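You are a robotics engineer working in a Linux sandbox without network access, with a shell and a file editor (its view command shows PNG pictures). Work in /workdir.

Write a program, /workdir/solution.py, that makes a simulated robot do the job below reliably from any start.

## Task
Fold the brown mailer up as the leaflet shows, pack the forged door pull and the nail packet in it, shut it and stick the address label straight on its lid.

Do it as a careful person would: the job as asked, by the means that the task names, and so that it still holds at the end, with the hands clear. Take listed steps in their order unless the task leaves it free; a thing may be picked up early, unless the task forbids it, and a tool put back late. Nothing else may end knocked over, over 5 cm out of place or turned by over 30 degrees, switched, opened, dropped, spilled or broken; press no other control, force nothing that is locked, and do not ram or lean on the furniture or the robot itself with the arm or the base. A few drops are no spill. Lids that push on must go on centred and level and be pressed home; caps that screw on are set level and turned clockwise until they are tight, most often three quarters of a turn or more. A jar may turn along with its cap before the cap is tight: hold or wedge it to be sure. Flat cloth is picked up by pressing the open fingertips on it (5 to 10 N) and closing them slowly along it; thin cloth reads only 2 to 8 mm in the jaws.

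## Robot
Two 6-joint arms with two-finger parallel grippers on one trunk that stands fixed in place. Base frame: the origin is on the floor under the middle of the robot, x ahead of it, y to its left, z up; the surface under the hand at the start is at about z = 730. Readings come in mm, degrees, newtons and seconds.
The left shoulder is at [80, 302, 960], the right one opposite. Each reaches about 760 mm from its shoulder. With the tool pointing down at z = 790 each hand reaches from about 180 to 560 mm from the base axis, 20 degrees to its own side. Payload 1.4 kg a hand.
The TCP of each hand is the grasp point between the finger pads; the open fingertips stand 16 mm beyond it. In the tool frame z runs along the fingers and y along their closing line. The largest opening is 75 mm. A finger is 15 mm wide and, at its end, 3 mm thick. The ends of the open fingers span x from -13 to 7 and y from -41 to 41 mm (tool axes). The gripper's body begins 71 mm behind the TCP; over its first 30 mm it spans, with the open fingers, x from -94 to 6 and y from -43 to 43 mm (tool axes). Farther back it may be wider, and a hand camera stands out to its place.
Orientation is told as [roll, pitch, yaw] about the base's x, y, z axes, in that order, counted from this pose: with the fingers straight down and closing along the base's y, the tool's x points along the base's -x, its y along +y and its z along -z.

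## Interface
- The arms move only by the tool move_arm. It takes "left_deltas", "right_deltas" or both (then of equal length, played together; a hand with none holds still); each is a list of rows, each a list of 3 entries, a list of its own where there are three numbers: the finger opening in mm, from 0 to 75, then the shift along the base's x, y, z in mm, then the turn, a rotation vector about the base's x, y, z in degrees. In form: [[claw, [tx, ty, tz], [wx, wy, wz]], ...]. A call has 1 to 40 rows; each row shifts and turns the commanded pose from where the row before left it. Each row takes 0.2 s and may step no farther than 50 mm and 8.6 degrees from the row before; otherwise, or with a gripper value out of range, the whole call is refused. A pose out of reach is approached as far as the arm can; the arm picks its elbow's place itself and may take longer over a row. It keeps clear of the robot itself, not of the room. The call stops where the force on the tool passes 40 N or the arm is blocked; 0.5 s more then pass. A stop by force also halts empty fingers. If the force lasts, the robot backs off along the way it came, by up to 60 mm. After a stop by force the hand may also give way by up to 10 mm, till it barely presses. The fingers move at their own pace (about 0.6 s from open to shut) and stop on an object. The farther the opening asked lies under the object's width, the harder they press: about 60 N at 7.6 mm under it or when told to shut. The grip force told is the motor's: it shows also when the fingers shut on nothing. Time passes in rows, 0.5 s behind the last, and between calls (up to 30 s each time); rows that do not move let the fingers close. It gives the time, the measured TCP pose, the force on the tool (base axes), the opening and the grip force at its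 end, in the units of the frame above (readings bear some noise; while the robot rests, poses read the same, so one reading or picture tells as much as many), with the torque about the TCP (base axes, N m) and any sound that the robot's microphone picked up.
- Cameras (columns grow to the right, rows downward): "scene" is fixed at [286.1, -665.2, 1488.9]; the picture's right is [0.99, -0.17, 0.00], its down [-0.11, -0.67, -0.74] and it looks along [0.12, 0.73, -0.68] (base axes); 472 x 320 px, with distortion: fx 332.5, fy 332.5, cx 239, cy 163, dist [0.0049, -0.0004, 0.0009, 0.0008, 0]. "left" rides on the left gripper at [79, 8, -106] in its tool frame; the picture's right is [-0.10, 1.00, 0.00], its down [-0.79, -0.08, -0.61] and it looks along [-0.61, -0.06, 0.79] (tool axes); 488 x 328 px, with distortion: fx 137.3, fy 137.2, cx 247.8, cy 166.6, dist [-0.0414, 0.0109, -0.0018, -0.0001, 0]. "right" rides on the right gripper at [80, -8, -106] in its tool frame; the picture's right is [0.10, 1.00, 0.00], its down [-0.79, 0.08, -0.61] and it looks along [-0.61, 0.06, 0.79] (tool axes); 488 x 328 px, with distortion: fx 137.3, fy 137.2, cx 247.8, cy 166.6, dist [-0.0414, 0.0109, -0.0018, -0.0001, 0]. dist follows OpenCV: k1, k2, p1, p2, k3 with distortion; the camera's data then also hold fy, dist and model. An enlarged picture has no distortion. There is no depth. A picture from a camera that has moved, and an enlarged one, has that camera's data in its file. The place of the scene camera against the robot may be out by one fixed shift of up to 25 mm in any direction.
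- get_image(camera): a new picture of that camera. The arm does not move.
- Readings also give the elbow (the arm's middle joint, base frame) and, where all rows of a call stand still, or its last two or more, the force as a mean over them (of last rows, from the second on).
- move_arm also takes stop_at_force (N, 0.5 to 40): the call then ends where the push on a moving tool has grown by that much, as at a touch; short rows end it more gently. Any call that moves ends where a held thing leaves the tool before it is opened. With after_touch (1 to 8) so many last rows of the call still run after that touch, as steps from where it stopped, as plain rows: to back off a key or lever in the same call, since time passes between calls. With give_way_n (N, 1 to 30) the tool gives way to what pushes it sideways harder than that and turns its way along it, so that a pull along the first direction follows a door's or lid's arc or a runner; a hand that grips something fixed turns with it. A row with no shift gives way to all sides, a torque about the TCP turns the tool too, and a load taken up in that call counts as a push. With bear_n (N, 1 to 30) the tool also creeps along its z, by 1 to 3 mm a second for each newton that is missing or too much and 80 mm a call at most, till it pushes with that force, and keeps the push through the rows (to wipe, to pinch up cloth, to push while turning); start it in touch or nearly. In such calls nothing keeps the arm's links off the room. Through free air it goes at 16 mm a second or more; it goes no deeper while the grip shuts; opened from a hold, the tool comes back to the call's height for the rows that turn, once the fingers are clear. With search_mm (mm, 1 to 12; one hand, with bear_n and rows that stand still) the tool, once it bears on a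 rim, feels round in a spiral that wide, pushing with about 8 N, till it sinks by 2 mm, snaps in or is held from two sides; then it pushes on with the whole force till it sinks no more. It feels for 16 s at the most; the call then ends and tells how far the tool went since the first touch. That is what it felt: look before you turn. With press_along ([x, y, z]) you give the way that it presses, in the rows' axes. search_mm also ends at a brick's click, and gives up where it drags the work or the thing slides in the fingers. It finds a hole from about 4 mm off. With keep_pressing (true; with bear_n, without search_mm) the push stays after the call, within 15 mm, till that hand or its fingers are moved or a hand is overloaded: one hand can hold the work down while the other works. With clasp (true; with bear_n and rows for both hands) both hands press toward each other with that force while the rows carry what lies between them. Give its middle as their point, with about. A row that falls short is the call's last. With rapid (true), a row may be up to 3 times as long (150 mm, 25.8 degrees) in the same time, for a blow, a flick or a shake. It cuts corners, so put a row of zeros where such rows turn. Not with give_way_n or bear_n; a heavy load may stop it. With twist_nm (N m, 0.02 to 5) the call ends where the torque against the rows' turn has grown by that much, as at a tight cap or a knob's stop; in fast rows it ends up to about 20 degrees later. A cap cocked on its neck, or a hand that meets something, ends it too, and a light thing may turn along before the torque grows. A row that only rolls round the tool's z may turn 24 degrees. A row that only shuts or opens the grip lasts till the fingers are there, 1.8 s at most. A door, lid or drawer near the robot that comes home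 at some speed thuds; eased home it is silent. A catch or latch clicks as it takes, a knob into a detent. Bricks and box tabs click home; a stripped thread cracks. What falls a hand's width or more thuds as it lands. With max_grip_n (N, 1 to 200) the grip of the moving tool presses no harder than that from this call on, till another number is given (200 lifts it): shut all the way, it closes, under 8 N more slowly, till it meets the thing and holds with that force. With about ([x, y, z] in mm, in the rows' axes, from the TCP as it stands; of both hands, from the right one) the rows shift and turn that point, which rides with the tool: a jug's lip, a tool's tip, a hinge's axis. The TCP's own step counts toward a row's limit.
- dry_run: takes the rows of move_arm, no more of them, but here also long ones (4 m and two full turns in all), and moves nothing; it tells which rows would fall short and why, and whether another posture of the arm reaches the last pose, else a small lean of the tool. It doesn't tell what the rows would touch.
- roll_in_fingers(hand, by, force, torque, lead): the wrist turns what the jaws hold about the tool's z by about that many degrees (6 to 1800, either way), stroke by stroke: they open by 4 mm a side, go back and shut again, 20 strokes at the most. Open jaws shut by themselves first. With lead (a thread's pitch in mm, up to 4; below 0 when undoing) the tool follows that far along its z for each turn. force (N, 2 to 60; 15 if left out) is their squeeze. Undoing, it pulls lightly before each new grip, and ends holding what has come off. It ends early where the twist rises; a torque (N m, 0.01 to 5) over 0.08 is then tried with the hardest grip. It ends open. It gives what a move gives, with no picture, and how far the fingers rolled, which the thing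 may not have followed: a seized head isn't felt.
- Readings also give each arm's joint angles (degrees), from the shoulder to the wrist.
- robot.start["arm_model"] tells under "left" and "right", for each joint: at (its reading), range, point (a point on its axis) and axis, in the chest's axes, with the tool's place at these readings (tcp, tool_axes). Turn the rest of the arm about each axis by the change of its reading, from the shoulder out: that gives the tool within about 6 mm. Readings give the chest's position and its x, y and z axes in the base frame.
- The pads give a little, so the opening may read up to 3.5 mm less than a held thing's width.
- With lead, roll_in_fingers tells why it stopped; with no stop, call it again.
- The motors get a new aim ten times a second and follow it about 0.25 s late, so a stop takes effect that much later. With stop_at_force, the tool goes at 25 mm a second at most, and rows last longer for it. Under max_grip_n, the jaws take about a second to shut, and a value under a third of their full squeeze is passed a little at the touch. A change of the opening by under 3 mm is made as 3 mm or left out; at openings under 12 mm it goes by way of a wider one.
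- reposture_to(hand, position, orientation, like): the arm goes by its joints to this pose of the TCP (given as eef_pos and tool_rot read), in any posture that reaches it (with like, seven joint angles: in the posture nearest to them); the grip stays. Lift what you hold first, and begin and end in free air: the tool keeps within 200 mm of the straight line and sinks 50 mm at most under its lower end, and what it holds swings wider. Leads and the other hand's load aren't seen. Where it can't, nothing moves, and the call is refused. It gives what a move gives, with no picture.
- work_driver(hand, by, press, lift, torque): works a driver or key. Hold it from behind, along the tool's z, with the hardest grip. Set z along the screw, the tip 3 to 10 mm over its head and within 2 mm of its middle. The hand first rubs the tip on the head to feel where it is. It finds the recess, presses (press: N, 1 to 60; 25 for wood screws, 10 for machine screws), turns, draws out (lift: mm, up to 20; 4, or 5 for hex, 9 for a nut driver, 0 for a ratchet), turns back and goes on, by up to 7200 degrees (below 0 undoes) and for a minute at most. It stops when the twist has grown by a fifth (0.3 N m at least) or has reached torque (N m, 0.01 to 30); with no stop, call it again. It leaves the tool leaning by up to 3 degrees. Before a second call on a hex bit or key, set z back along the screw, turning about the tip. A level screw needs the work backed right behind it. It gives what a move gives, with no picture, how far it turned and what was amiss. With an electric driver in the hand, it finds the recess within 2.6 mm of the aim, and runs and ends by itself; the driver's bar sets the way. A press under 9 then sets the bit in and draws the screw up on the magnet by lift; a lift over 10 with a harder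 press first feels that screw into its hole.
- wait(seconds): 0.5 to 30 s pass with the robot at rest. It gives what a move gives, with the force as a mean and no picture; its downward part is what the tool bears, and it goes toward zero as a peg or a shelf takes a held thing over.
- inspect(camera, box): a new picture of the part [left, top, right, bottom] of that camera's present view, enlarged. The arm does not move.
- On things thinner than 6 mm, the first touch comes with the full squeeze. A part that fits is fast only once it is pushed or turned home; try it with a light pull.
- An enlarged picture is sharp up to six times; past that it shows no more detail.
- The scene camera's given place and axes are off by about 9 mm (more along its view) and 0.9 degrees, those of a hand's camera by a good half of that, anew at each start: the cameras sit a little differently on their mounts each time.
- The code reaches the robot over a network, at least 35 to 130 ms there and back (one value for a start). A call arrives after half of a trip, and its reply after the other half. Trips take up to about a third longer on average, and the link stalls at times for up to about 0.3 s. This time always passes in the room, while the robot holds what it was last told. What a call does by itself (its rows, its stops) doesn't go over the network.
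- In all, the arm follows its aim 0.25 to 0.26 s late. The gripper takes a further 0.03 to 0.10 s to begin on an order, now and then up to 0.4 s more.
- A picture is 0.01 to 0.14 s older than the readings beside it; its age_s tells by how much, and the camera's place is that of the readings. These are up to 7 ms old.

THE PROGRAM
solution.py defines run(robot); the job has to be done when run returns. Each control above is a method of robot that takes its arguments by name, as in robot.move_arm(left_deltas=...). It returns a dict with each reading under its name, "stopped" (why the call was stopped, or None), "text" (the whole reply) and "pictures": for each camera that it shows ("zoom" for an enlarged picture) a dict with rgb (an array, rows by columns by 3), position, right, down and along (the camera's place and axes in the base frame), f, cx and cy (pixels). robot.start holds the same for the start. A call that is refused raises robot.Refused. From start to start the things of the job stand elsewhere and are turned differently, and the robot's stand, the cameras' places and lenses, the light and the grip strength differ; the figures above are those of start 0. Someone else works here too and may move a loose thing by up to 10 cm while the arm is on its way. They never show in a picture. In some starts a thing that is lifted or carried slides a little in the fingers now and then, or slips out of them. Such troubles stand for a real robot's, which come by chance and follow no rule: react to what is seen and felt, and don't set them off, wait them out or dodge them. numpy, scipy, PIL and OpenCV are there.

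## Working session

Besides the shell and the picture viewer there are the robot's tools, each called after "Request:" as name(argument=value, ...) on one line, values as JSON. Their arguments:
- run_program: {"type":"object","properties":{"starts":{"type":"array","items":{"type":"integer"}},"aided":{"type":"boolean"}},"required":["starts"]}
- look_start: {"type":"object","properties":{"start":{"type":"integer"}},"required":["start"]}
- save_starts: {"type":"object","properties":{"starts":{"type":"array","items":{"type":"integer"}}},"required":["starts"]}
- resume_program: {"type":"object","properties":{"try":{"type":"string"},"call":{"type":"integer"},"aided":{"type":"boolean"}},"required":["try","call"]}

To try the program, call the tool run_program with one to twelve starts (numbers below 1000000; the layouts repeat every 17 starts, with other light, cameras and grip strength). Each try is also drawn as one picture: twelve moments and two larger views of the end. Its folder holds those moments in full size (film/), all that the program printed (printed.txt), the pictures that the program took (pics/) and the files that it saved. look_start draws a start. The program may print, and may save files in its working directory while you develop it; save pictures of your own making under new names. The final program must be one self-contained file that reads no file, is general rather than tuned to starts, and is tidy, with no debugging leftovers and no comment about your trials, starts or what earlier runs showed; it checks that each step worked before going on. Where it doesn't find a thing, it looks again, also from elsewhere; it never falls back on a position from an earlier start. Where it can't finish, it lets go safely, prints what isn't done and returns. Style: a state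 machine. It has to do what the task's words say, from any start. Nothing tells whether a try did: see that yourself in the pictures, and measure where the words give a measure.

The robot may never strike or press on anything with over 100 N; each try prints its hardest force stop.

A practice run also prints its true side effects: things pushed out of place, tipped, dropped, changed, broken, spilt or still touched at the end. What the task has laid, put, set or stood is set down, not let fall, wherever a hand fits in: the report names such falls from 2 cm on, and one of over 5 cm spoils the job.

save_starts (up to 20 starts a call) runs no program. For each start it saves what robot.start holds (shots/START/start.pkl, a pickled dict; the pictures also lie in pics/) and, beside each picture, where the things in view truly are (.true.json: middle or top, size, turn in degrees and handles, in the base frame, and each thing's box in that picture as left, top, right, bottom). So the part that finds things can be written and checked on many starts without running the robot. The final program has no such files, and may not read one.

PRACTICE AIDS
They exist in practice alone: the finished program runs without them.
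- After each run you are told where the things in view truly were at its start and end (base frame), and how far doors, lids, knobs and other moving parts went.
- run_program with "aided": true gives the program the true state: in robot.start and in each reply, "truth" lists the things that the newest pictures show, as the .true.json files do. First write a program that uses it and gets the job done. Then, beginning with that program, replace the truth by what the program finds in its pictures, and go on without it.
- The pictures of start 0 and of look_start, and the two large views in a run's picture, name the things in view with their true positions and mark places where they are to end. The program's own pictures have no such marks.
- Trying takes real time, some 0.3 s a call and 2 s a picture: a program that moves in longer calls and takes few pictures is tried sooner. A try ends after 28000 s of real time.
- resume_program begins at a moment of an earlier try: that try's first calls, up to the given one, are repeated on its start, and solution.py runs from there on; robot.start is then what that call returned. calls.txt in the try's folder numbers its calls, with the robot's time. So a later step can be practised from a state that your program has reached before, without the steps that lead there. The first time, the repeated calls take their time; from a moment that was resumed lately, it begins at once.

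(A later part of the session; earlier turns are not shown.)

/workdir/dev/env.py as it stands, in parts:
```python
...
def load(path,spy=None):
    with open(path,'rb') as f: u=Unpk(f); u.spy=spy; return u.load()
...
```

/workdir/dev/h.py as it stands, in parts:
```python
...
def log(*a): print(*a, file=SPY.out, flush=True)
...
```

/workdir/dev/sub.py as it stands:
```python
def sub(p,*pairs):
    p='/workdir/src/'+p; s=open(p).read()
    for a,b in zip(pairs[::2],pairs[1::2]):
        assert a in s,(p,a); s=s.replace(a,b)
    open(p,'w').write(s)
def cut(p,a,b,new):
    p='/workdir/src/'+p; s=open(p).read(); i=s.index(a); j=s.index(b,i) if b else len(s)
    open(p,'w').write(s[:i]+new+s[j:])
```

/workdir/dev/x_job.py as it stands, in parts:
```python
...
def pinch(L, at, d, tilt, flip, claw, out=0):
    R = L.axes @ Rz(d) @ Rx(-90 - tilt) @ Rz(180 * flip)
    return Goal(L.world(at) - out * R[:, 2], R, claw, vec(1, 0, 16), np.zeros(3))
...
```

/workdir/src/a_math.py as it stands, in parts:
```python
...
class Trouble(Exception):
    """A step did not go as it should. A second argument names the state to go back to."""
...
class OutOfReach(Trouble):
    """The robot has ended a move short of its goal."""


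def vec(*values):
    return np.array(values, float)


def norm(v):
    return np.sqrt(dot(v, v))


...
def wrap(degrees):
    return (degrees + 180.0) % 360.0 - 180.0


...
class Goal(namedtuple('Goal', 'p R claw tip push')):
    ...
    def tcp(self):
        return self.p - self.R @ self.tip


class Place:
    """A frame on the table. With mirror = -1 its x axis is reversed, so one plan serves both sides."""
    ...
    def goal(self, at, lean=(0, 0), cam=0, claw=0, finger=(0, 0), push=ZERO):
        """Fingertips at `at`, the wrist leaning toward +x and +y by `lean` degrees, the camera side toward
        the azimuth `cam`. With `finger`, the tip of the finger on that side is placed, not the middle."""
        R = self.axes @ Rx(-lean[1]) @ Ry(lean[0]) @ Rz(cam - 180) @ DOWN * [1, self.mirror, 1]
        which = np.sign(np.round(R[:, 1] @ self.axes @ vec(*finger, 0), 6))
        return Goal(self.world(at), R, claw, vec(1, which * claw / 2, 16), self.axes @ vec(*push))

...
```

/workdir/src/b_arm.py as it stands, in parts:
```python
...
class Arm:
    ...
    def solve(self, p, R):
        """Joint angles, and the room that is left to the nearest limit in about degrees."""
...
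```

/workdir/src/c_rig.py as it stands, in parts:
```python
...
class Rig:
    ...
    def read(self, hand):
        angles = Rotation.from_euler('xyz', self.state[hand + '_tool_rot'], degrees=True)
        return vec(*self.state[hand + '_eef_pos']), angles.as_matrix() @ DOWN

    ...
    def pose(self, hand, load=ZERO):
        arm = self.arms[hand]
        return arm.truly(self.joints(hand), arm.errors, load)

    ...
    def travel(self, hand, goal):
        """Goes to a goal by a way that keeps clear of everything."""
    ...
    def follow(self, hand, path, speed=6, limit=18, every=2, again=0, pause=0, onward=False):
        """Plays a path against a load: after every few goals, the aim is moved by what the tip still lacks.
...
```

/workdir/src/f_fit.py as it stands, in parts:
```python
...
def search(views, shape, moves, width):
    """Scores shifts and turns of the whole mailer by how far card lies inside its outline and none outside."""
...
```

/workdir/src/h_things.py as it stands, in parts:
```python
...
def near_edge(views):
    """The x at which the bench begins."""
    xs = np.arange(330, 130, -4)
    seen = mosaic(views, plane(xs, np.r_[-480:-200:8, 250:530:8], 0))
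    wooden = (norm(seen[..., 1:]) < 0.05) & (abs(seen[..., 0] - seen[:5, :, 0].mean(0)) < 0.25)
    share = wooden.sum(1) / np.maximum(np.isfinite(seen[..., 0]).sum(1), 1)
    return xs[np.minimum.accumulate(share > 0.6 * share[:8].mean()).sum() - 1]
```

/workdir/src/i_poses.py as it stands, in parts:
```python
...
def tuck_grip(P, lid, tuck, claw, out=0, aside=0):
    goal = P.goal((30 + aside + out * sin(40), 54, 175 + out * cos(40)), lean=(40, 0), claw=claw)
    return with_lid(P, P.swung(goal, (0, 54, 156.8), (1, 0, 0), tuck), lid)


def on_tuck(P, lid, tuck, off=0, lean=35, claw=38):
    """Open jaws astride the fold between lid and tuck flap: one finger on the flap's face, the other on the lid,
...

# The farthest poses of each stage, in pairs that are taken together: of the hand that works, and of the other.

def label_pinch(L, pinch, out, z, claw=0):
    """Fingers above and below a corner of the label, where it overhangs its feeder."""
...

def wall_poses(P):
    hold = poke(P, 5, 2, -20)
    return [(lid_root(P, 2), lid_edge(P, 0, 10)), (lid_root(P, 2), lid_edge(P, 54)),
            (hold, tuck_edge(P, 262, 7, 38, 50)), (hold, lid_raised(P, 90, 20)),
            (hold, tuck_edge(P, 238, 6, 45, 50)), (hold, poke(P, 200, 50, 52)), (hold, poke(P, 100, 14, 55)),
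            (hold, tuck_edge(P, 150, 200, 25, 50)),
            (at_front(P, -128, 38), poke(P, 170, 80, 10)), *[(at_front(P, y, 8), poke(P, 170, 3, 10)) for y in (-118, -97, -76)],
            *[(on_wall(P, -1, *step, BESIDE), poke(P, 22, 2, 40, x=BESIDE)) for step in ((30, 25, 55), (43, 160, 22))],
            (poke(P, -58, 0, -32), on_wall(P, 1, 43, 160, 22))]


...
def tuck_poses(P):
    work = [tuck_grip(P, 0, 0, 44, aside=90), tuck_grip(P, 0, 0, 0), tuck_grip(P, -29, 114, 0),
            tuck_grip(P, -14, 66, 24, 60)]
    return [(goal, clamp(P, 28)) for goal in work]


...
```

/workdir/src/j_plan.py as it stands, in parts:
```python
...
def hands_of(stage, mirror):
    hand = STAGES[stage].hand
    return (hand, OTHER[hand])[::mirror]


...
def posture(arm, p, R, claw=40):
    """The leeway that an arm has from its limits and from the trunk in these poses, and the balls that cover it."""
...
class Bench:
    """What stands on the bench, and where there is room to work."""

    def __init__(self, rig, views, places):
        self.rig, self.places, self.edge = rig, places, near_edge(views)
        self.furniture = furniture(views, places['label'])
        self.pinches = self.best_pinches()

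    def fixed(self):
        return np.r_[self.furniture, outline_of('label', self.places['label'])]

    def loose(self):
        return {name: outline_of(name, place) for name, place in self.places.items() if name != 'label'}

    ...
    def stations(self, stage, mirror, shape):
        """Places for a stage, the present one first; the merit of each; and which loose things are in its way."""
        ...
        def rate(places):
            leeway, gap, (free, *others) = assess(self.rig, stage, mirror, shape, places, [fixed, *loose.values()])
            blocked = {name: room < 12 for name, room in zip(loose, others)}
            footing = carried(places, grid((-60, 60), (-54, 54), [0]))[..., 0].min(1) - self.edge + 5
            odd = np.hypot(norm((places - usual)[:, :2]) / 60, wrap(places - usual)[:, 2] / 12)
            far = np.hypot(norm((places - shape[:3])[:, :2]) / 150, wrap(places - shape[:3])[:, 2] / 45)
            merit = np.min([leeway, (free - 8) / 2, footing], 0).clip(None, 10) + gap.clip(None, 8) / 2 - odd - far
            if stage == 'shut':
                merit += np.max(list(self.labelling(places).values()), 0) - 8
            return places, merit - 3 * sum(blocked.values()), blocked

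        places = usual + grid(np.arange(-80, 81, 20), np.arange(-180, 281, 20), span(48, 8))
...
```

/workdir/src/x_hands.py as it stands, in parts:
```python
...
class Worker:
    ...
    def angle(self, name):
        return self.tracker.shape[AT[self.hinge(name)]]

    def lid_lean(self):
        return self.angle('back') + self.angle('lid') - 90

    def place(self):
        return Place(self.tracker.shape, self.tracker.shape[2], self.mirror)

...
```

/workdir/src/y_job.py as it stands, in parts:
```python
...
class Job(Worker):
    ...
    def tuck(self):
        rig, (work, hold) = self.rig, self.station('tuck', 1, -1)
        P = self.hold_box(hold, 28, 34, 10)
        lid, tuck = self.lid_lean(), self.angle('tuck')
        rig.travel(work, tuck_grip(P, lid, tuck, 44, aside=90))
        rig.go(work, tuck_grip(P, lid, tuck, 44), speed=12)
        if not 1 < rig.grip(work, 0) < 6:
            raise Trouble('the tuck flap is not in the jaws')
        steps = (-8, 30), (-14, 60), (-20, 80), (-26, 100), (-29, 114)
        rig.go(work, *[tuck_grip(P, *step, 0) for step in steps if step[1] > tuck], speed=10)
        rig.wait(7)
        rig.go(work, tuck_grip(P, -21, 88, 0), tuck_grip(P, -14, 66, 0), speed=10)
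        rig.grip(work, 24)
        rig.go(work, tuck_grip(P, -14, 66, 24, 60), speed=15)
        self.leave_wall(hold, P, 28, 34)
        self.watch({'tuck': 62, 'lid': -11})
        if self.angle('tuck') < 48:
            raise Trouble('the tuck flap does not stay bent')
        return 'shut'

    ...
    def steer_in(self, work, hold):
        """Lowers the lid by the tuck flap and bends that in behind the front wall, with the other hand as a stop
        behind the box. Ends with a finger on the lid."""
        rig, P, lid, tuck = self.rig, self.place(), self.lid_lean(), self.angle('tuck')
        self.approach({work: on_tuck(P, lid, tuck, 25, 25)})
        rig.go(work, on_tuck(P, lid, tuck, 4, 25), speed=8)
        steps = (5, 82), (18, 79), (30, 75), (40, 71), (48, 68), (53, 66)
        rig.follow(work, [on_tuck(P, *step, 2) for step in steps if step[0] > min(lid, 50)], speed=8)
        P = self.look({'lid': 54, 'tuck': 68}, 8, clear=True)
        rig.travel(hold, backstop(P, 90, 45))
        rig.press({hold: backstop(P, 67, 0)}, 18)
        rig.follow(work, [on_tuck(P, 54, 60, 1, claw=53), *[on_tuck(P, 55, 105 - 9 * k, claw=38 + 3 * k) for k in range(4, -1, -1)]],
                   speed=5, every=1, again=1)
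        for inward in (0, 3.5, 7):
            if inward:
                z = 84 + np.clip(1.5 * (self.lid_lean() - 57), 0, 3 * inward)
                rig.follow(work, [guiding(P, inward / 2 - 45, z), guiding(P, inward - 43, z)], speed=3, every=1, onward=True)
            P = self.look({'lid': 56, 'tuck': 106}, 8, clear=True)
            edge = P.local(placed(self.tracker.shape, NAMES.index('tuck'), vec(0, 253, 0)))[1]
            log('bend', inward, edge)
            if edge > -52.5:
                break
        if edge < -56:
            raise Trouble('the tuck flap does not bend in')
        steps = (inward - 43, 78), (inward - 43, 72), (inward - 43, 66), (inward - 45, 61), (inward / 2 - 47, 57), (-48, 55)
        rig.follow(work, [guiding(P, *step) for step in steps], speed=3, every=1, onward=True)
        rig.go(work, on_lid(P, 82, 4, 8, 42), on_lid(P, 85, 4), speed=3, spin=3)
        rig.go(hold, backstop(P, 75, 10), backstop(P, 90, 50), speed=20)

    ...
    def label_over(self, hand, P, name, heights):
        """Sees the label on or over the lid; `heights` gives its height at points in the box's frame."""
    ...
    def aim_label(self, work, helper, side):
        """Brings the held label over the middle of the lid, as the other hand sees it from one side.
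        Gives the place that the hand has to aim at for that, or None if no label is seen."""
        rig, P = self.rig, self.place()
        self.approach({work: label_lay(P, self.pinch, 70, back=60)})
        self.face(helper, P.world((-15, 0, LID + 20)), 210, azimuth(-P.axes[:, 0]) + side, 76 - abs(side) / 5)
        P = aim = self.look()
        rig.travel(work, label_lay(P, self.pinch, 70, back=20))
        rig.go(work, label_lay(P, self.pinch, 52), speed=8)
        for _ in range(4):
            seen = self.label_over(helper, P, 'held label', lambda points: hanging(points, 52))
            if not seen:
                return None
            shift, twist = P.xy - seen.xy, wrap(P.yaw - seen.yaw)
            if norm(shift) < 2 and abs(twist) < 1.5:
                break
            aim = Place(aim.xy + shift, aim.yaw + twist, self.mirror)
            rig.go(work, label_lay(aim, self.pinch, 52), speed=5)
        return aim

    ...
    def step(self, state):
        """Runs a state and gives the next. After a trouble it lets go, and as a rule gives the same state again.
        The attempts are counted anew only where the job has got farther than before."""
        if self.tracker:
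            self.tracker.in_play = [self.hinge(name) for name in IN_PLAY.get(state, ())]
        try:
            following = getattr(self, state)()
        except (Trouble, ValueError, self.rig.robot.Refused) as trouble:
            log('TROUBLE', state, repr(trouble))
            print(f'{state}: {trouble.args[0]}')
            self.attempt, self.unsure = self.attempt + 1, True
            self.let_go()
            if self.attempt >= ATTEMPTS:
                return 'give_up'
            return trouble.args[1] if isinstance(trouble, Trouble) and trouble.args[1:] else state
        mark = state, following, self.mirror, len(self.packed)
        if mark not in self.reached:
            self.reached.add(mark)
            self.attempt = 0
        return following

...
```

```bash
cd /workdir && export OMP_NUM_THREADS=1; sed -n 112,125p src/b_arm.py; awk '/== tuck/{f=1} f' runs/099_start50/trace.txt | sed -n '14,24p' | cut -c1-120; cat > /tmp/t.py <<'E'
exec(open('/workdir/dev/env.py').read())
for run,ck,pl in (('099_start50',713,(441,99,-93)),('099_start48',669,(427,126,-95))):
    job=load(f'/workdir/runs/{run}/ck_{ck}.pkl')['job']; rig=job.rig
    for mirror in (1,-1):
        work,hold=hands_of('tuck',mirror)
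        places,merit,_=job.bench.stations('tuck',mirror,job.tracker.shape); print(run,mirror,work,places[0],merit[0].round(1),places[merit.argmax()],merit.max().round(1))
        for p in (pl,(386,40,-89),places[merit.argmax()]):
            P=Place(vec(*p),p[2],mirror)
            G=[tuck_grip(P,0,0,44,aside=90),tuck_grip(P,-9,0,44,aside=90),tuck_grip(P,-9,0,0),tuck_grip(P,-29,114,0),tuck_grip(P,-14,66,24,60)]
            print('  ',p,posture(rig.arms[work],np.array([g.tcp() for g in G]),np.array([g.R for g in G]))[0].round(), rig.arms[work].solve(G[1].tcp(),G[1].R)[0].round())
E
python3 /tmp/t.py
```

```text
        return apply(swing, p - middle) + middle + errors[..., ROOT][..., :3], swing @ R

    def aimed(self, goal):
        """The pose that is read when the tool truly is at a goal."""
        p, R = goal.tcp(), goal.R
        for _ in range(4):
            q, room = self.solve(p, R)
            if room < -15:
                raise Trouble('a pose is out of reach')
            got, axes = self.truly(q, self.errors)
            p, R = p + goal.tcp() - got, goal.R @ axes.T @ R
        return p, R

    def reading(self, goal):
#730 watch (440,99,-94) fr90 ba90 li-8 fe+90 be+90 w+95 o+90 t+92 i+87 fe-90 be-90 w-95 o-90 t-81 i-98 ERR [-1.2  0.4  0
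731 1517s move_arm take_wall:194/approach:182 lF[1 0 2] g34.6 rF[-4  0  0] g75.0  
732 1518s move_arm hold_box:475/take_wall:195 lF[0 0 3] g34.6 rF[-4  0  0] g75.0  
733 1519s move_arm hold_box:475/take_wall:196 lF[0 1 3] g34.6 rF[-4 -1  0] g75.0  
734 1520s move_arm hold_box:475/take_wall:197 lF[-5  3  4] g2.6 rF[-3 -1  0] g75.0  
735 1522s move_arm tuck:596/hold_box:476 lF[ 3 -1 17] g2.6 rF[-3  1  0] g75.0  
#738 hold_box (441,99,-93) fr90 ba90 li-8 fe+90 be+90 w+95 o+90 t+92 i+87 fe-90 be-90 w-95 o-90 t-81 i-98 ERR [-1.6  0.1
739 1527s move_arm step:783/tuck:598 lF[ 0  0 16] g2.6 rF[ 0 -1  1] g44.0  
TROUBLE tuck Trouble('a pose is out of reach')
740 1528s move_arm step:788/let_go:90 lF[ 1  0 16] g2.6 rF[-2  0  0] g62.0  
741 1529s move_arm step:788/let_go:90 lF[-1  0 -3] g20.6 rF[-11  -4  -2] g62.0  
099_start50 1 right [385.6  36.9 -88.1] -1.8 [440.  93. -95.] 10.3
   (441, 99, -93) [ 34.   4. -19.  11.  38.] [ 22.  58.  37.  73.  51. -57.]
   (386, 40, -89) [35. 17. 20. -4. 24.] [ 18.  41.  67.  67.  49. -68.]
   [440.  93. -95.] [ 37.  13. -12.  10.  35.] [ 22.  52.  48.  67.  51. -55.]
099_start50 -1 left [385.6  36.9 -88.1] -12.4 [467. -40. 273.] 6.4
   (441, 99, -93) [  8. -23.  -7.  -7.  29.] [  0.  69.  14. 108.  50. -93.]
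   (386, 40, -89) [ 29.  13.  22. -15.  22.] [  8.  37.  74.  72.  49. -79.]
   [467. -40. 273.] [ 27.  -6. -21.   7.  46.] [ 15.  69.  14.  91.  50. -66.]
099_start48 1 right [367.   83.1 -83.7] -2.3 [433. 127. -95.] 10.0
   (427, 126, -95) [ 41.  15. -14.   9.  29.] [ 26.  51.  50.  63.  52. -50.]
   (386, 40, -89) [35. 18. 20. -7. 25.] [ 18.  41.  67.  67.  49. -68.]
   [433. 127. -95.] [ 40.  11. -18.  10.  32.] [ 25.  53.  46.  65.  52. -51.]
099_start48 -1 left [367.   83.1 -83.7] -24.7 [467.  67. 321.] -3.3
   (427, 126, -95) [  4. -27.  -6. -11.  23.] [ -2.  69.  14. 112.  52. -99.]
   (386, 40, -89) [ 29.  13.  22. -16.  22.] [  8.  37.  74.  72.  49. -79.]
   [467.  67. 321.] [45. 51. 61.  1. 30.] [  5.   4. 121.  24.  63. -23.]
```

```bash
cd /workdir && export OMP_NUM_THREADS=1; for r in runs/099_* runs/097_*; do awk '/== tuck/{f=1} f' $r/trace.txt | grep -m1 hold_box.*ERR | sed -E 's/^#[0-9]+ hold_box //; s/ fr[0-9]+//; s/ fe\+.*//' | tr '\n' ';'; done; echo; python3 - <<'E'
exec(open('/workdir/dev/sub.py').read())
sub('i_poses.py','''    work = [tuck_grip(P, 0, 0, 44, aside=90), tuck_grip(P, 0, 0, 0), tuck_grip(P, -29, 114, 0),
            tuck_grip(P, -14, 66, 24, 60)]
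''','''    work = [tuck_grip(P, 0, 0, 44, aside=90), tuck_grip(P, -12, 16, 44, aside=90), tuck_grip(P, -12, 16, 0),
            tuck_grip(P, -29, 114, 0), tuck_grip(P, -14, 66, 24, 60)]
''')
sub('y_job.py','''        lid, tuck = self.lid_lean(), self.angle('tuck')
        rig.travel(work, tuck_grip(P, lid, tuck, 44, aside=90))
''','''        lid, tuck = self.lid_lean(), max(self.angle('tuck'), 4 - self.lid_lean())
        rig.travel(work, tuck_grip(P, lid, tuck, 44, aside=90))
''')
E
TRUTH=0 ./b | tail -1; cat > /tmp/t.py <<'E'
import glob,re
exec(open('/workdir/dev/env.py').read())
for d in sorted(glob.glob('/workdir/runs/099_*')):
    ck=re.search(r'== tuck @(\d+)',open(d+'/trace.txt').read()).group(1)
    job=load(f'{d}/ck_{ck}.pkl')['job']; rig=job.rig
    places,merit,_=job.bench.stations('tuck',1,job.tracker.shape); p=places[merit.argmax()]; P=Place(p,p[2],1)
    G=[g for g,_ in tuck_poses(P)]
    print(d[-2:],places[0].round(),merit[0].round(1),p,merit.max().round(1),posture(rig.arms['right'],np.array([g.tcp() for g in G]),np.array([g.R for g in G]))[0].round())
E
python3 /tmp/t.py
```

```text
(433,101,-95) ba90 li-3;(416,113,-89) ba90 li-4;(434,115,-93) ba90 li-4 tu3;(416,114,-88) ba90;(416,113,-88) ba90;(413,141,-93) ba90 tu3;(427,126,-95) ba90 li-10;(416,123,-90) ba90 li-4;(441,99,-93) ba90 li-8;(434,114,-94) ba90;(426,125,-94) ba90;(410,113,-88) ba90 li-3;(435,93,-95) ba90 li-7;(416,111,-89) ba90;(430,129,-94) ba90;(436,91,-93) ba90 li-7;(426,128,-93) ba90;(429,127,-93) ba90 li-9 tu3;(437,116,-95) ba90 li-4;(424,134,-94) ba90;(433,114,-95) ba90;(437,115,-94) ba90;
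undefined T0 in run
39 [378.  41. -92.] -3.7 [440. 100. -95.] 10.3 [38. 41. 14. 10. 36.]
40 [376.  35. -89.] -3.5 [440.  93. -95.] 10.2 [36. 39. 16. 10. 35.]
42 [377.  53. -88.] -2.8 [433. 113. -95.] 10.2 [39. 42. 14. 10. 32.]
43 [380.  42. -88.] -2.2 [433. 100. -95.] 10.3 [39. 42. 18. 10. 31.]
45 [383.  42. -89.] -1.5 [433. 100. -95.] 10.4 [39. 41. 18. 10. 33.]
47 [377.  45. 273.] -6.1 [420. 140. -95.] 9.7 [42. 45. 11. 10. 27.]
48 [367.  83. -84.] -2.3 [427. 133. -95.] 9.9 [41. 43. 10. 10. 29.]
49 [377.  40. -90.] -4.0 [427. 113. -95.] 10.2 [41. 43. 17. 10. 29.]
50 [386.  37. -88.] -1.8 [440.  93. -95.] 10.3 [37. 40. 16. 10. 35.]
51 [380.  44. -87.] -4.3 [433. 120. -95.] 10.0 [40. 42. 11. 10. 31.]
53 [378.  77. -85.] -0.8 [433. 120. -95.] 10.1 [40. 42. 12. 10. 32.]
55 [376.  40. -89.] -2.8 [433. 100. -95.] 10.4 [39. 42. 18. 10. 32.]
```

```bash
cd /workdir && export OMP_NUM_THREADS=1; for r in 099_start50 099_start48 099_start42; do awk '/== front_wall/{f=1} /== raise_lid/{f=0} f' runs/$r/trace.txt | grep -E "^#|TROUBLE|stopped" | sed -E 's/\(.*\) fr/fr/; s/ ERR.*\]//; s/ (fe|be|w|o|t|i)[-+][-0-9]+//g; s/the readings.*//' | cut -c1-130 | tr '\n' ';'; echo; done; for r in runs/099_*; do awk '/== front_wall/{f=1} /== raise_lid/{f=0} f' $r/trace.txt | grep -E "^#.*watch" | sed -n 2p | grep -oE " fr[0-9]+" | tr '\n' ' '; done; echo; grep -B4 -A2 TROUBLE runs/099_start42/trace.txt | cut -c1-100;  grep -B5 -A1 TROUBLE runs/099_start45/trace.txt | cut -c1-100; grep -B7 -A1 TROUBLE runs/099_start53/trace.txt | cut -c1-120
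```

```text
#162 watch (309,130,-8) li18 0.60 ;#181 front_wall fr30 li15 0.66 ;#195 crease fr61 li15 0.40 front:76 BAD;#215 watch fr61 li15 0.61 front:18 front ear+:-7 front ear-:-8 BAD;TROUBLE front_wall Trouble('the front wall does not stay upright');#222 watch fr61 li15 0.68 ;#240 crease fr135 li15 0.54 ;#260 watch fr96 li15 0.63 ;
#147 watch (300,151,-1) li10 0.74 ;#164 front_wall fr30 li10 0.49 back:9 ;#177 crease fr56 li10 0.33 front:95 back:8 BAD;#196 watch fr56 li11 0.62 front ear+:-10 ;TROUBLE front_wall Trouble('the front wall does not stay upright');#202 watch fr56 li11 0.73 front ear+:-7 ;#219 crease fr135 li11 0.58 front ear+:-7 ;#238 watch fr95 li11 0.65 ;
#108 watch (346,99,-12) li9 0.69 ;117 233s move_arm step:783/front_wall:393 lF[0 1 4] g0.0 rF[ 0  0 -2] g0.0  stopped in row 7 (right hand): the force on the tool p;TROUBLE front_wall Trouble('stopped in row 7 (right hand): the force on the tool passed its limit at 40 N (;#126 watch (345,99,-13) li8 0.63 ;#141 front_wall fr16 ba4 li9 0.50 front:7 ;#155 crease fr135 li10 0.65 ;#175 watch fr95 li10 0.68 ;
 fr95  fr95  fr95  fr95  fr95  fr56  fr96  fr61  fr96  fr95  fr95 
114 229s move_arm step:783/front_wall:392 lF[-2  0 14] g0.0 rF[ 0 -1  2] g0.0  
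115 230s move_arm step:783/front_wall:392 lF[-2  0 14] g0.0 rF[-1  1  3] g0.0  
116 231s move_arm step:783/front_wall:392 lF[ 4  0 18] g0.0 rF[-1  0  3] g0.0  
117 233s move_arm step:783/front_wall:393 lF[0 1 4] g0.0 rF[ 0  0 -2] g0.0  stopped in row 7 (right 
TROUBLE front_wall Trouble('stopped in row 7 (right hand): the force on the tool passed its limit at
118 234s move_arm step:788/let_go:90 lF[0 2 5] g0.0 rF[ 0  0 -3] g0.0  
119 235s move_arm step:788/let_go:94 lF[0 0 5] g0.0 rF[ 1  3 -4] g0.0  
288 558s move_arm station:113/transfer:291 lF[-7  0  1] g75.0 rF[-4  3 -3] g74.8  
290 560s move_arm station:113/transfer:294 lF[0 0 2] g60.0 rF[-4  3 -2] g74.8  
291 561s move_arm station:113/transfer:295 lF[0 0 2] g60.0 rF[-3  3 -1] g74.8  
292 563s move_arm station:113/transfer:296 lF[7 0 6] g35.2 rF[-2  3 -1] g74.8  
293 566s move_arm station:113/transfer:300 lF[ 1 -1 -1] g0.0 rF[-1  1  0] g74.8  stopped in row 6 (l
TROUBLE ears Trouble('stopped in row 6 (left hand): the held thing left the tool; the commanded pose
294 567s move_arm step:788/let_go:90 lF[-7  0  0] g0.0 rF[0 1 1] g74.8  
552 1191s move_arm views_of:209/face:78 lF[-6  0  0] g74.9 rF[-3 -2 -1] g74.9  
554 1200s move_arm transfer:280/retire:191 lF[-3  0  1] g74.9 rF[ 5 -5  1] g74.9  
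grasp [  0. 180.   0.   0.] 12.631571137756929
555 1203s move_arm pack:554/transfer:291 lF[ 5  1 -2] g74.9 rF[ 4 -4  1] g74.9  
557 1206s move_arm pack:554/transfer:294 lF[0 0 3] g52.8 rF[ 3 -3  0] g74.9  
558 1207s move_arm pack:554/transfer:295 lF[0 0 3] g52.8 rF[ 3 -3  1] g74.9  
559 1209s move_arm pack:554/transfer:296 lF[-5  0  2] g0.0 rF[ 4 -3  1] g74.9  
TROUBLE pack Trouble('the pull is not in the jaws')
560 1210s move_arm step:788/let_go:90 lF[ 2  1 -1] g0.0 rF[ 2 -3  1] g74.9  
```

```bash
cd /workdir && export OMP_NUM_THREADS=1; sed -n '/^def has_moved/,/^$/p' src/h_things.py; grep -A16 TROUBLE runs/099_start53/trace.txt | grep -vE "move_arm" | cut -c1-200; ./pv 099_start53 3 1 553 556 568-572; python3 - <<'E'
import pickle
L=pickle.load(open('/workdir/runs/099_start53/log.pkl','rb'))
for l in L:
    if 548<=l['n']<=585:
        t=l.get('truth') or {}
        print(l['n'],l['cam'],{k:(v['centre'],v['yaw']) for k,v in t.items() if 'pull' in k} if isinstance(t,dict) else list(l))
E
```

```text
def has_moved(views, name, place):
    """Whether a thing is seen clearly better somewhere else than where it was."""
    xs, ys = (at + span(111, 3) for at in place.xy)
    there = norm(plane(xs, ys, 0)[..., :2] - place.xy) < 10
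    best = find(views, name, xs, ys, np.arange(0, 180, 7.5))[1]
    return best > max(THINGS[name].least, find(views, name, xs, ys, place.yaw + span(8, 4), weight=there)[1] + 0.1)

TROUBLE pack Trouble('the pull is not in the jaws')
== pack @562 cpu 327
#568 watch (379,42,-89) fr90 ba89 li-3 tu6 fe+90 be+89 o+89 t+88 i+92 fe-90 be-90 o-89 t-92 i-87 ERR [ 0.5 -0.8 -0.1] 0.74 
grasp [  0. 180.   0.   0.] 11.377258591945207
548 scene ['n', 'tag', 'cam', 'pic', 'truth', 'all', 'state']
551 left ['n', 'tag', 'cam', 'pic', 'truth', 'all', 'state']
553 left ['n', 'tag', 'cam', 'pic', 'truth', 'all', 'state']
556 left ['n', 'tag', 'cam', 'pic', 'truth', 'all', 'state']
566 left ['n', 'tag', 'cam', 'pic', 'truth', 'all', 'state']
567 right ['n', 'tag', 'cam', 'pic', 'truth', 'all', 'state']
568 scene ['n', 'tag', 'cam', 'pic', 'truth', 'all', 'state']
570 left ['n', 'tag', 'cam', 'pic', 'truth', 'all', 'state']
572 left ['n', 'tag', 'cam', 'pic', 'truth', 'all', 'state']
575 left ['n', 'tag', 'cam', 'pic', 'truth', 'all', 'state']
```

View /workdir/v/m.png

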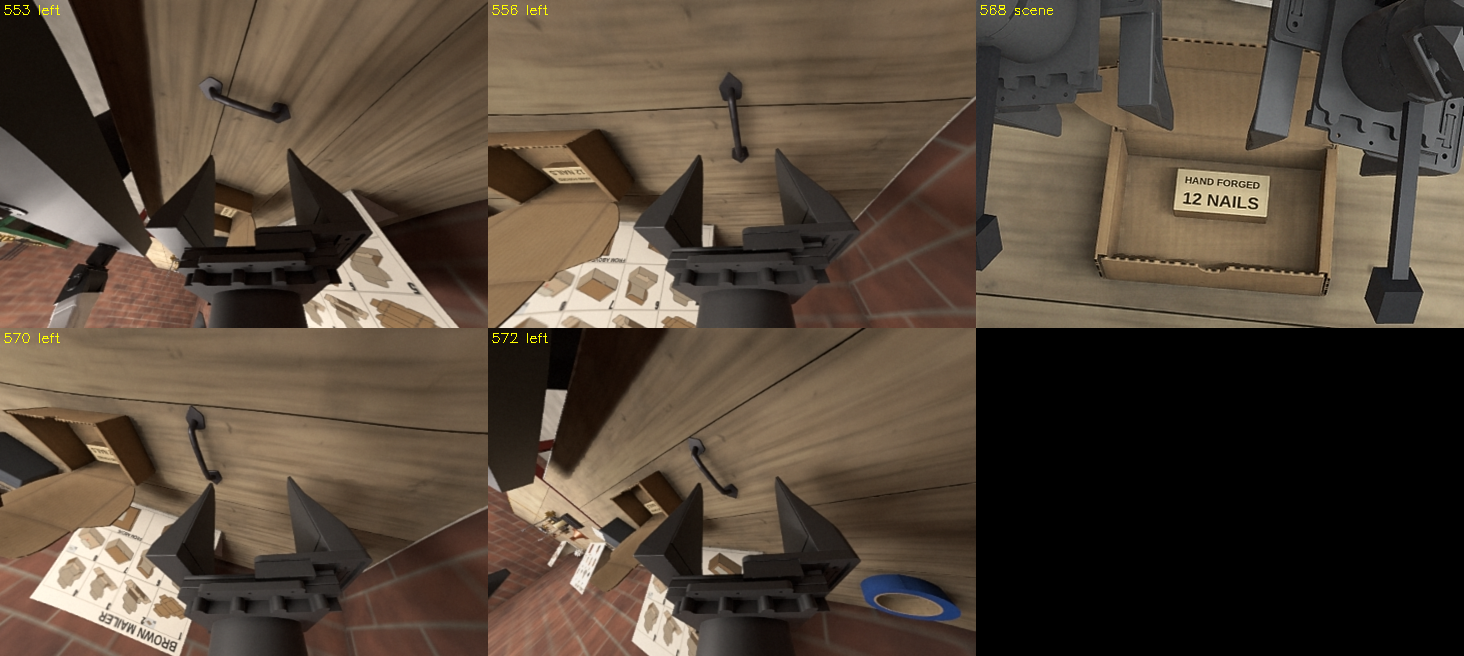

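```bash
cd /workdir && export OMP_NUM_THREADS=1; grep -n -A4 "^def between" src/*.py; python3 - <<'E'
exec(open('/workdir/dev/sub.py').read())
sub('j_plan.py','''    """What stands on the bench, and where there is room to work."""

    def __init__(self, rig, views, places):
        self.rig, self.places, self.edge = rig, places, near_edge(views)
''','''    """What stands on the bench, and where there is room to work. `shunned` lists where the step in hand has failed."""

    def __init__(self, rig, views, places):
        self.rig, self.places, self.edge, self.shunned = rig, places, near_edge(views), []
''','''            return places, merit - 3 * sum(blocked.values()), blocked
''','''            shunned = sum(norm(places[:, :2] - xy) < 30 for xy in self.shunned)
            return places, merit - 3 * sum(blocked.values()) - 12 * shunned, blocked
''')
sub('y_job.py','''                return 'give_up'
            return trouble''','''                return 'give_up'
            if self.attempt % 2 == 0 and self.bench:
                self.bench.shunned.append(self.place().xy)
            return trouble''','''            self.attempt = 0
        return following''','''            self.attempt, self.bench.shunned = 0, []
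        return following''')
sub('b_arm.py',"raise Trouble('a pose is out of reach')","raise OutOfReach('a pose is out of reach')")
sub('a_math.py','"""The robot has ended a move short of its goal."""','"""An arm does not get as far as a pose."""')
E
sed -n '/^class Place/,/def goal/p' src/a_math.py; sed -n 112,170p src/j_plan.py; cat src/z_run.py; cat final
```

```text
src/j_plan.py:164:def between(start, end):
src/j_plan.py-165-    """Places along the straight way from one to another."""
src/j_plan.py-166-    step = np.r_[(end - start)[:2], wrap(end[2] - start[2])]
src/j_plan.py-167-    return start + np.linspace(0, 1, int(norm(step / (12, 12, 3))) + 2)[:, None] * step
class Place:
    """A frame on the table. With mirror = -1 its x axis is reversed, so one plan serves both sides."""

    def __init__(self, xy, yaw, mirror=1):
        self.xy, self.yaw, self.mirror = vec(*xy[:2]), wrap(yaw), mirror
        self.origin = vec(*self.xy, TABLE)
        self.axes = Rz(yaw) * [mirror, 1, 1]

    def world(self, points):
        return np.asarray(points, float) @ self.axes.T + self.origin

    def local(self, points):
        return (np.asarray(points, float) - self.origin) @ self.axes

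    def goal(self, at, lean=(0, 0), cam=0, claw=0, finger=(0, 0), push=ZERO):
            L = Place(label.xy, label.yaw, mirror)
            pinches = [Pinch(hand, mirror, roll, angle, slope, y) for slope in (12, 17, 22, 27) for y in (-11, -16)]
            goals = [label_pinch(L, pinch, *step) for pinch in pinches for step in ((0, 75), (30, 75), (36, 95), (8, 105))]
            leeway, balls = posture(self.rig.arms[hand], *poses_at(ZERO[None], goals), 26)
            reach = np.minimum(leeway, clearance(feeder, balls[..., 10:, :], RADII[10:]) + 5).reshape(-1, 4).min(1)
            x, y, z = L.local(np.array([goal.tcp() + FINGERS @ goal.R.T for goal in goals[::4]])).T
            past = np.max([abs(x) - 60, 1 - y, z - 75], 0).min(0)
            odd = vec(*[0.5 * (pinch.slope - 12) - (pinch.y + 11) / 4 for pinch in pinches]) + abs(angle - 65) / 15
            merit = reach.clip(None, 6) + 2 + (past - 5).clip(None, 0) - odd - 2 * (roll == 0)
            merits[pinches[merit.argmax()]] = merit.max()
        return {pinch: merits[pinch] for pinch in sorted(merits, key=merits.get)[-8:]}

    def labelling(self, places):
        """How well each way of taking the label suits, with the shut box at each of these places."""
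        fixed, merits = cKDTree(self.fixed()), {}
        for pinch, merit in self.pinches.items():
            P, arms = Place(ZERO, 0, -SIDE[pinch.hand]), self.rig.arms
            lays = [label_lay(P, pinch, 70, back=20), label_lay(P, pinch, 6), label_lay(P, pinch, 10, out=45)]
            leeway, balls = posture(arms[pinch.hand], *poses_at(places, lays), 10)
            helper = posture(arms[OTHER[pinch.hand]], *poses_at(places, [dab(P, -38, 15), dab(P, 38, 2)]), 24)[0]
            room = np.minimum(np.minimum(leeway, clearance(fixed, balls, RADII)).min(1), helper.min(1))
            merits[pinch] = merit + (room - 8).clip(None, 0)
        return merits

    def way(self, shape, end):
        """Two straight legs that take the mailer to a place, and the loose things that lie in their way."""
        start, rim = shape[:3], rim_of(shape)
        fixed, loose = cKDTree(self.fixed()), {name: cKDTree(points) for name, points in self.loose().items()}
        detours = grid(span(125, 25), span(175, 25), span(45, 15))
        vias = between(start, end).mean(0) + detours[np.argsort(norm(detours * (1, 1, 3)))]
        least = min(12, clearance(fixed, carried(np.stack([start, end]), rim)).min() - 3)
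        vias = vias[(vias[:, 0] > max(self.edge + 40, 270)) & (clearance(fixed, carried(vias, rim)) > least)]
        ways = []
        for via in [end, *vias[:150]]:
            legs = between(start, via), between(via, end)
            swept = carried(np.concatenate(legs), rim)
            if clearance(fixed, swept).min() > least:
                ways.append((legs, [name for name, tree in loose.items() if clearance(tree, swept[2:]).min() < 9]))
                if not ways[-1][1] or len(ways) > 25:
                    break
        if not ways:
            raise Trouble('no way to move the mailer')
        return min(ways, key=lambda way: len(way[1]))

    def parking(self, name, swept):
        """A place to the side for a loose thing, away from these points."""
        side = np.sign(self.places[name].xy[1])
        places = grid(np.arange(self.edge + 90, 520, 20), side * np.arange(380, 521, 20), [0])
        outline = carried(places, outline_of(name, Place(ZERO, 0))[::5])
        room = np.minimum(clearance(cKDTree(self.points(without=name)), outline), clearance(cKDTree(swept), outline))
        return Place(places[(room + abs(places[:, 1]) / 8 - abs(places[:, 0] - 360) / 30).argmax()], 0)


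def between(start, end):
    """Places along the straight way from one to another."""
    step = np.r_[(end - start)[:2], wrap(end[2] - start[2])]
    return start + np.linspace(0, 1, int(norm(step / (12, 12, 3))) + 2)[:, None] * step


# ---------------------------------------------------------------- the program

# The parts of the job, each with the state that follows it.
PARTS = {'folding the mailer up': 'pack', 'packing the nail packet and the door pull': 'wing',
         'shutting the mailer': 'take_label', 'sticking the label on': 'done'}


def run(robot):
    job, states = Job(robot), [Job.FIRST]
    while states[-1] not in ('done', 'give_up'):
        states.append(job.step(states[-1]))
    if states[-1] == 'give_up':
        job.give_up()
        print('not done:', '; '.join(part for part, following in PARTS.items() if following not in states))
#!/bin/bash
# builds the final solution.py (no harness, no log lines)
cd /workdir; cat src/*.py | grep -v -E '^\s*(log|peek)\(' > solution.py; python3 dev/lint.py solution.py all; python3 -c "import ast;ast.parse(open('solution.py').read())"; grep -n -E "SPY|[^.]log\(|peek" solution.py; wc -l solution.py
```

```bash
cd /workdir && export OMP_NUM_THREADS=1; python3 - <<'E'
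import pickle,glob,re,numpy as np
for d in sorted(glob.glob('/workdir/runs/099_*')+glob.glob('/workdir/runs/097_*')+glob.glob('/workdir/runs/098_*')):
    T=open(d+'/trace.txt').read()
    if 'stuck label' not in T: continue
    L=pickle.load(open(d+'/log.pkl','rb'))
    a=L[-1]['all']; a=a if isinstance(a,dict) else {t['name']:t for t in a}
    m,l=a['brown mailer'],a['address label']
    held=re.findall(r'seen held label \[([^]]*)\] (\S+) (\S+)',T); st=re.findall(r'seen stuck label \[([^]]*)\] (\S+) (\S+)',T)[-1]
    p=re.findall(r'pinch Pinch\((.*?)\)',T)[-1]; p=','.join(x.split('=')[1].strip("'")[:4] for x in p.split(', '))
    err=re.findall(r'aim_label.*ERR \[([^]]*)\]',T)[-1].split()[-1]
    print(d[-11:].replace('_start','_'),p,'held',[round(float(h[1]),1) for h in held],'boxerr',err,'stuck',round(float(st[1]),1),'true',round((l['yaw']-m['yaw']+90)%180-90,1),np.round(np.subtract(l['centre'],m['centre'])[:2]))
E
```

```text
097_18 left,-1,180,75,17,-16 held [-22.0, -4.0, 3.0, 4.0] boxerr 0.1 stuck -3.0 true -3.0 [-4.  2.]
097_27 left,-1,180,65,12,-16 held [-6.0, -2.0, 0.0, 0.0] boxerr -0.1 stuck 2.0 true 3.0 [ 0. -1.]
097_28 left,-1,180,55,12,-11 held [-15.0, -18.0, -12.0, 0.0, 2.0, -1.0] boxerr 0.4 stuck 5.0 true 4.0 [ 0. -2.]
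097_37 righ,-1,0,110,12,-16 held [-2.0, 1.0] boxerr 0.3 stuck 2.0 true 2.0 [-5. -3.]
097_41 left,-1,180,75,12,-16 held [-2.0, 0.0] boxerr -0.3 stuck 3.0 true 3.0 [0. 1.]
097_46 righ,-1,0,105,12,-16 held [3.0, 0.0, 0.0, -1.0] boxerr 0.5 stuck 1.0 true 1.0 [-1.  1.]
098_31 left,-1,180,65,17,-11 held [0.0, 2.0, 0.0] boxerr 0.5 stuck 1.0 true 2.0 [ 1. -2.]
099_39 left,-1,180,55,12,-11 held [-1.0, -1.0] boxerr 0.1 stuck 5.0 true 4.0 [ 3. -1.]
099_40 righ,1,180,65,12,-16 held [1.0, 1.0] boxerr -0.4 stuck -2.0 true -1.0 [ 0. -2.]
099_42 left,-1,180,65,12,-16 held [-1.0, 0.0, 1.0] boxerr 0.5 stuck 3.0 true 2.0 [-1.  0.]
099_43 righ,1,180,65,12,-16 held [1.0, 1.0] boxerr 0.8 stuck -1.0 true 0.0 [-1.  0.]
099_45 left,-1,180,65,12,-16 held [-1.0] boxerr -0. stuck 1.0 true 1.0 [3. 0.]
099_47 left,-1,180,65,12,-16 held [-2.0, 0.0] boxerr 0.2 stuck 2.0 true 2.0 [0. 0.]
099_49 left,-1,180,65,12,-16 held [-2.0, 0.0] boxerr -0.2 stuck 2.0 true 2.0 [ 2. -2.]
099_51 left,-1,180,65,12,-16 held [-1.0, -1.0] boxerr -0.1 stuck 1.0 true 1.0 [ 1. -1.]
099_53 left,-1,180,75,12,-16 held [-2.0, 0.0, 0.0, 0.0] boxerr -0.6 stuck 0.0 true 1.0 [-3. -2.]
099_55 left,-1,180,65,12,-16 held [-4.0, 0.0] boxerr -0.2 stuck 2.0 true 1.0 [2. 0.]
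```

```bash
cd /workdir && export OMP_NUM_THREADS=1; python3 - <<'E'
exec(open('/workdir/dev/sub.py').read())
sub('y_job.py','''        for _ in range(4):
            seen = self.label_over(helper''','''        slew = self.pinch.mirror * np.interp(self.pinch.turn, (55, 70), (3.5, 1.7))     # undone as the label flattens
        for _ in range(6):
            seen = self.label_over(helper''','wrap(P.yaw - seen.yaw)\n            if norm(shift)','wrap(P.yaw + slew - seen.yaw)\n            if norm(shift)',
'''        rig.follow(work, [on_tuck(P, 54, 60, 1, claw=53), *[on_tuck(P, 55, 105 - 9 * k, claw=38 + 3 * k) for k in range(4, -1, -1)]],
                   speed=5, every=1, again=1)
''','''        steps = (60, 53), (69, 50), (78, 47), (87, 44), (96, 41), (105, 38)
        rig.follow(work, [on_tuck(P, 55, bend, claw=claw) for bend, claw in steps], speed=5, every=1, again=1)
''')
sub('i_poses.py','''# The farthest poses of each stage, in pairs that are taken together: of the hand that works, and of the other.

''','','''def wall_poses(P):''','''# The farthest poses of each stage, in pairs that are taken together: of the hand that works, and of the other.

def wall_poses(P):''')
E
./final; awk 'length>120{print FILENAME":"FNR": "$0}' src/*.py | grep -vE ':\s+(log|peek)\('
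```

```text
unused local back in cover
unused local i in play
unused local free in press
unused local count in __init__
unused local score in find
unused local band in find
unused local side in find
unused local k in find
unused local kernel in genexpr
unused local behind in furniture
unused local rim in assess
unused local points in look
unused local grips in carry
unused local origin in carry
unused local arm in carry
unused local height in carry
unused globals ['EAR', 'run']
unused methods []
long lines [(1003, 127), (1041, 127), (1049, 125), (1314, 129), (1578, 126), (1588, 127), (1857, 141), (1998, 128), (2012, 129), (2246, 125)]
2412 solution.py
src/c_rig.py:99:             rest = {h: path[np.argmin([abs(q - self.joints(h)).sum() for q, _ in path]):] for h, path in readings.items()}
src/c_rig.py:177:         rows = [[float(claw), d.tolist(), w.tolist()] for d, w in zip(np.diff(p, axis=0), turn_of(R[1:] @ inverse(R[:-1])))]
src/g_eyes.py:141:                 to_blank[:3, :3] @ turn(nudge[3:]) @ view.axes, to_blank @ (np.linalg.inv(evidence) + loose) @ to_blank.T)
src/g_eyes.py:164:         self.wood = {camera: self.wood_colour([view for view in views if view.camera == camera], points) for camera in CAMERAS}
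src/h_things.py:12:     'pull': Thing([Patch((-48, 0, 3), (0, 0), 14, (-2, 0, 0), (0, 2, 3)), Patch((48, 0, 3), (0, 0), 14, (-2, 0, 0), (1, 2, 3)),
src/h_things.py:14:     'packet': Thing([Patch((0, 0, 18), (37.5, 18), 0, (2.5, -8, 3), (0, 1, 2, 3))], 0.52, 0.5, (-38, -18, 0), (38, 18, 18)),
src/h_things.py:20: THINGS['boxed pull'] = THINGS['pull']._replace(patches=[patch._replace(mix=(0, -2, -2)) for patch in THINGS['pull'].patches])
src/h_things.py:73:                 (inner, a), (outer, b) = ([cv2.filter2D(values, -1, kernel / kernel.sum(), borderType=cv2.BORDER_CONSTANT)
src/i_poses.py:161:             (at_front(P, -128, 38), poke(P, 170, 80, 10)), *[(at_front(P, y, 8), poke(P, 170, 3, 10)) for y in (-118, -97, -76)],
src/j_plan.py:62:             [np.minimum(clearance(tree, rim), clearance(tree, np.concatenate(balls, 1), RADII).min(1)) for tree in trees])
src/j_plan.py:114:             goals = [label_pinch(L, pinch, *step) for pinch in pinches for step in ((0, 75), (30, 75), (36, 95), (8, 105))]
src/k_track.py:67:         """The best of a fit from the guess and, if that is poor, of one from a place nearby and one with more hinges free."""
src/k_track.py:77:         spread = vec(slide, slide, slide / 3, *[0 if name in self.locked else 8 if name in moved else 2 for name in NAMES[1:]])
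src/x_hands.py:84:         """Opens the hands that carry nothing a little, and draws those that are near something back the way they point."""
src/x_hands.py:261:             return (at(Place(start.xy, start.yaw + flip), tilt + packing.dodge * boxed[0] * side * facing, packing.height + CARD * boxed[0]),
src/x_hands.py:269:         room = np.min([leeway, clearance(self.rig.obstacles, body, radii) + 2, (body[..., 2] - radii).min(-1) - TABLE - 30],
src/y_job.py:80:         rig.go(front, on_wall(P, -1, 40, 140, 25, BESIDE), on_wall(P, -1, 40, 115, 35, BESIDE), poke(P, -70, 50, -45, x=BESIDE),
src/y_job.py:94:             (32, 76, 50), (33, 90, 47), (35, 105, 42), (37, 120, 35), (39, 132, 28), (40, 140, 24))], limit=22, every=1, again=1)
src/y_job.py:107:         rig.go(back, tuck_edge(P, 266, 30, 35, 50), tuck_edge(P, 262, 7, 38, 50), tuck_edge(P, 238, 6, 45, 50), speed=10)
src/y_job.py:173:             rig.go(work, *[ear(angle) for angle in (120, 100, 75, 55)], by_ear(P, wall, (140, 25 * sense, 25)), speed=12)
src/y_job.py:234:             if (abs(slot.local(place.origin)[:2]) < PACKING[name].slack).all() and abs(sin(place.yaw - slot.yaw)) < 0.15:
src/y_job.py:328:                 rig.follow(work, [guiding(P, inward / 2 - 45, z), guiding(P, inward - 43, z)], speed=3, every=1, onward=True)
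src/y_job.py:336:         steps = (inward - 43, 78), (inward - 43, 72), (inward - 43, 66), (inward - 45, 61), (inward / 2 - 47, 57), (-48, 55)
src/y_job.py:419:         rig.go(work, *[label_lay(aim, pinch, height, back=back) for height, back in ((30, 0), (18, 3), (6, 5))], speed=3)
```

```bash
cd /workdir && export OMP_NUM_THREADS=1; sed -n 139,141p src/g_eyes.py; sed -n 8,21p src/h_things.py; sed -n 73,74p src/h_things.py; sed -n 261,262p src/x_hands.py
```

```text
        nudge, evidence = fit.nudges[0], fit.evidence + np.diag([1e-4] * 3 + [1e-3] * 3)
        return (to_blank[:3, :3] @ (view.position + nudge[:3] - self.flat()[:3] * [1, 1, 0]),
                to_blank[:3, :3] @ turn(nudge[3:]) @ view.axes, to_blank @ (np.linalg.inv(evidence) + loose) @ to_blank.T)
# A thing has patches, the least score that counts, the weakest side's part in that score, and a bounding box.
Thing = namedtuple('Thing', 'patches least strict low high')
WHOLE_BENCH = (420, 0), (260, 540)
THINGS = {
    'pull': Thing([Patch((-48, 0, 3), (0, 0), 14, (-2, 0, 0), (0, 2, 3)), Patch((48, 0, 3), (0, 0), 14, (-2, 0, 0), (1, 2, 3)),
                   Patch((0, 0, 21), (40, 0), 5, (-2, 0, 0), (2, 3))], 0.55, 0, (-67, -15, 0), (67, 15, 30)),
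    'packet': Thing([Patch((0, 0, 18), (37.5, 18), 0, (2.5, -8, 3), (0, 1, 2, 3))], 0.52, 0.5, (-38, -18, 0), (38, 18, 18)),
    'label': Thing([Patch((0, 0, 75), (44.5, 22.5), 0, (1.3, -1, -1), (0, 1, 2, 3)),
                    Patch((0, 60, 75), (59, 56), 0, (-0.5, -2, -2), (0, 1, 3))], 0.4, 0, (-60, -23, 0), (60, 120, 76)),
    'held label': Thing([Patch((0, 0, 0), (37.3, 22.5), 0, (0.5, -3, -2), (0, 1, 2, 3))], 0.3, 0, None, None),
    'stuck label': Thing([Patch((0, 0, 0), (44.5, 22.5), 0, (0.5, -3, -2), (0, 1, 2, 3))], 0.5, 0, None, None)}
THINGS['boxed packet'] = THINGS['packet']
THINGS['boxed pull'] = THINGS['pull']._replace(patches=[patch._replace(mix=(0, -2, -2)) for patch in THINGS['pull'].patches])

                (inner, a), (outer, b) = ([cv2.filter2D(values, -1, kernel / kernel.sum(), borderType=cv2.BORDER_CONSTANT)
                                           for values in (image, seen)] for kernel in kernels)
            return (at(Place(start.xy, start.yaw + flip), tilt + packing.dodge * boxed[0] * side * facing, packing.height + CARD * boxed[0]),
                    at(target, tilt * packing.round + packing.dodge * boxed[1], packing.height + CARD * boxed[1]))
```

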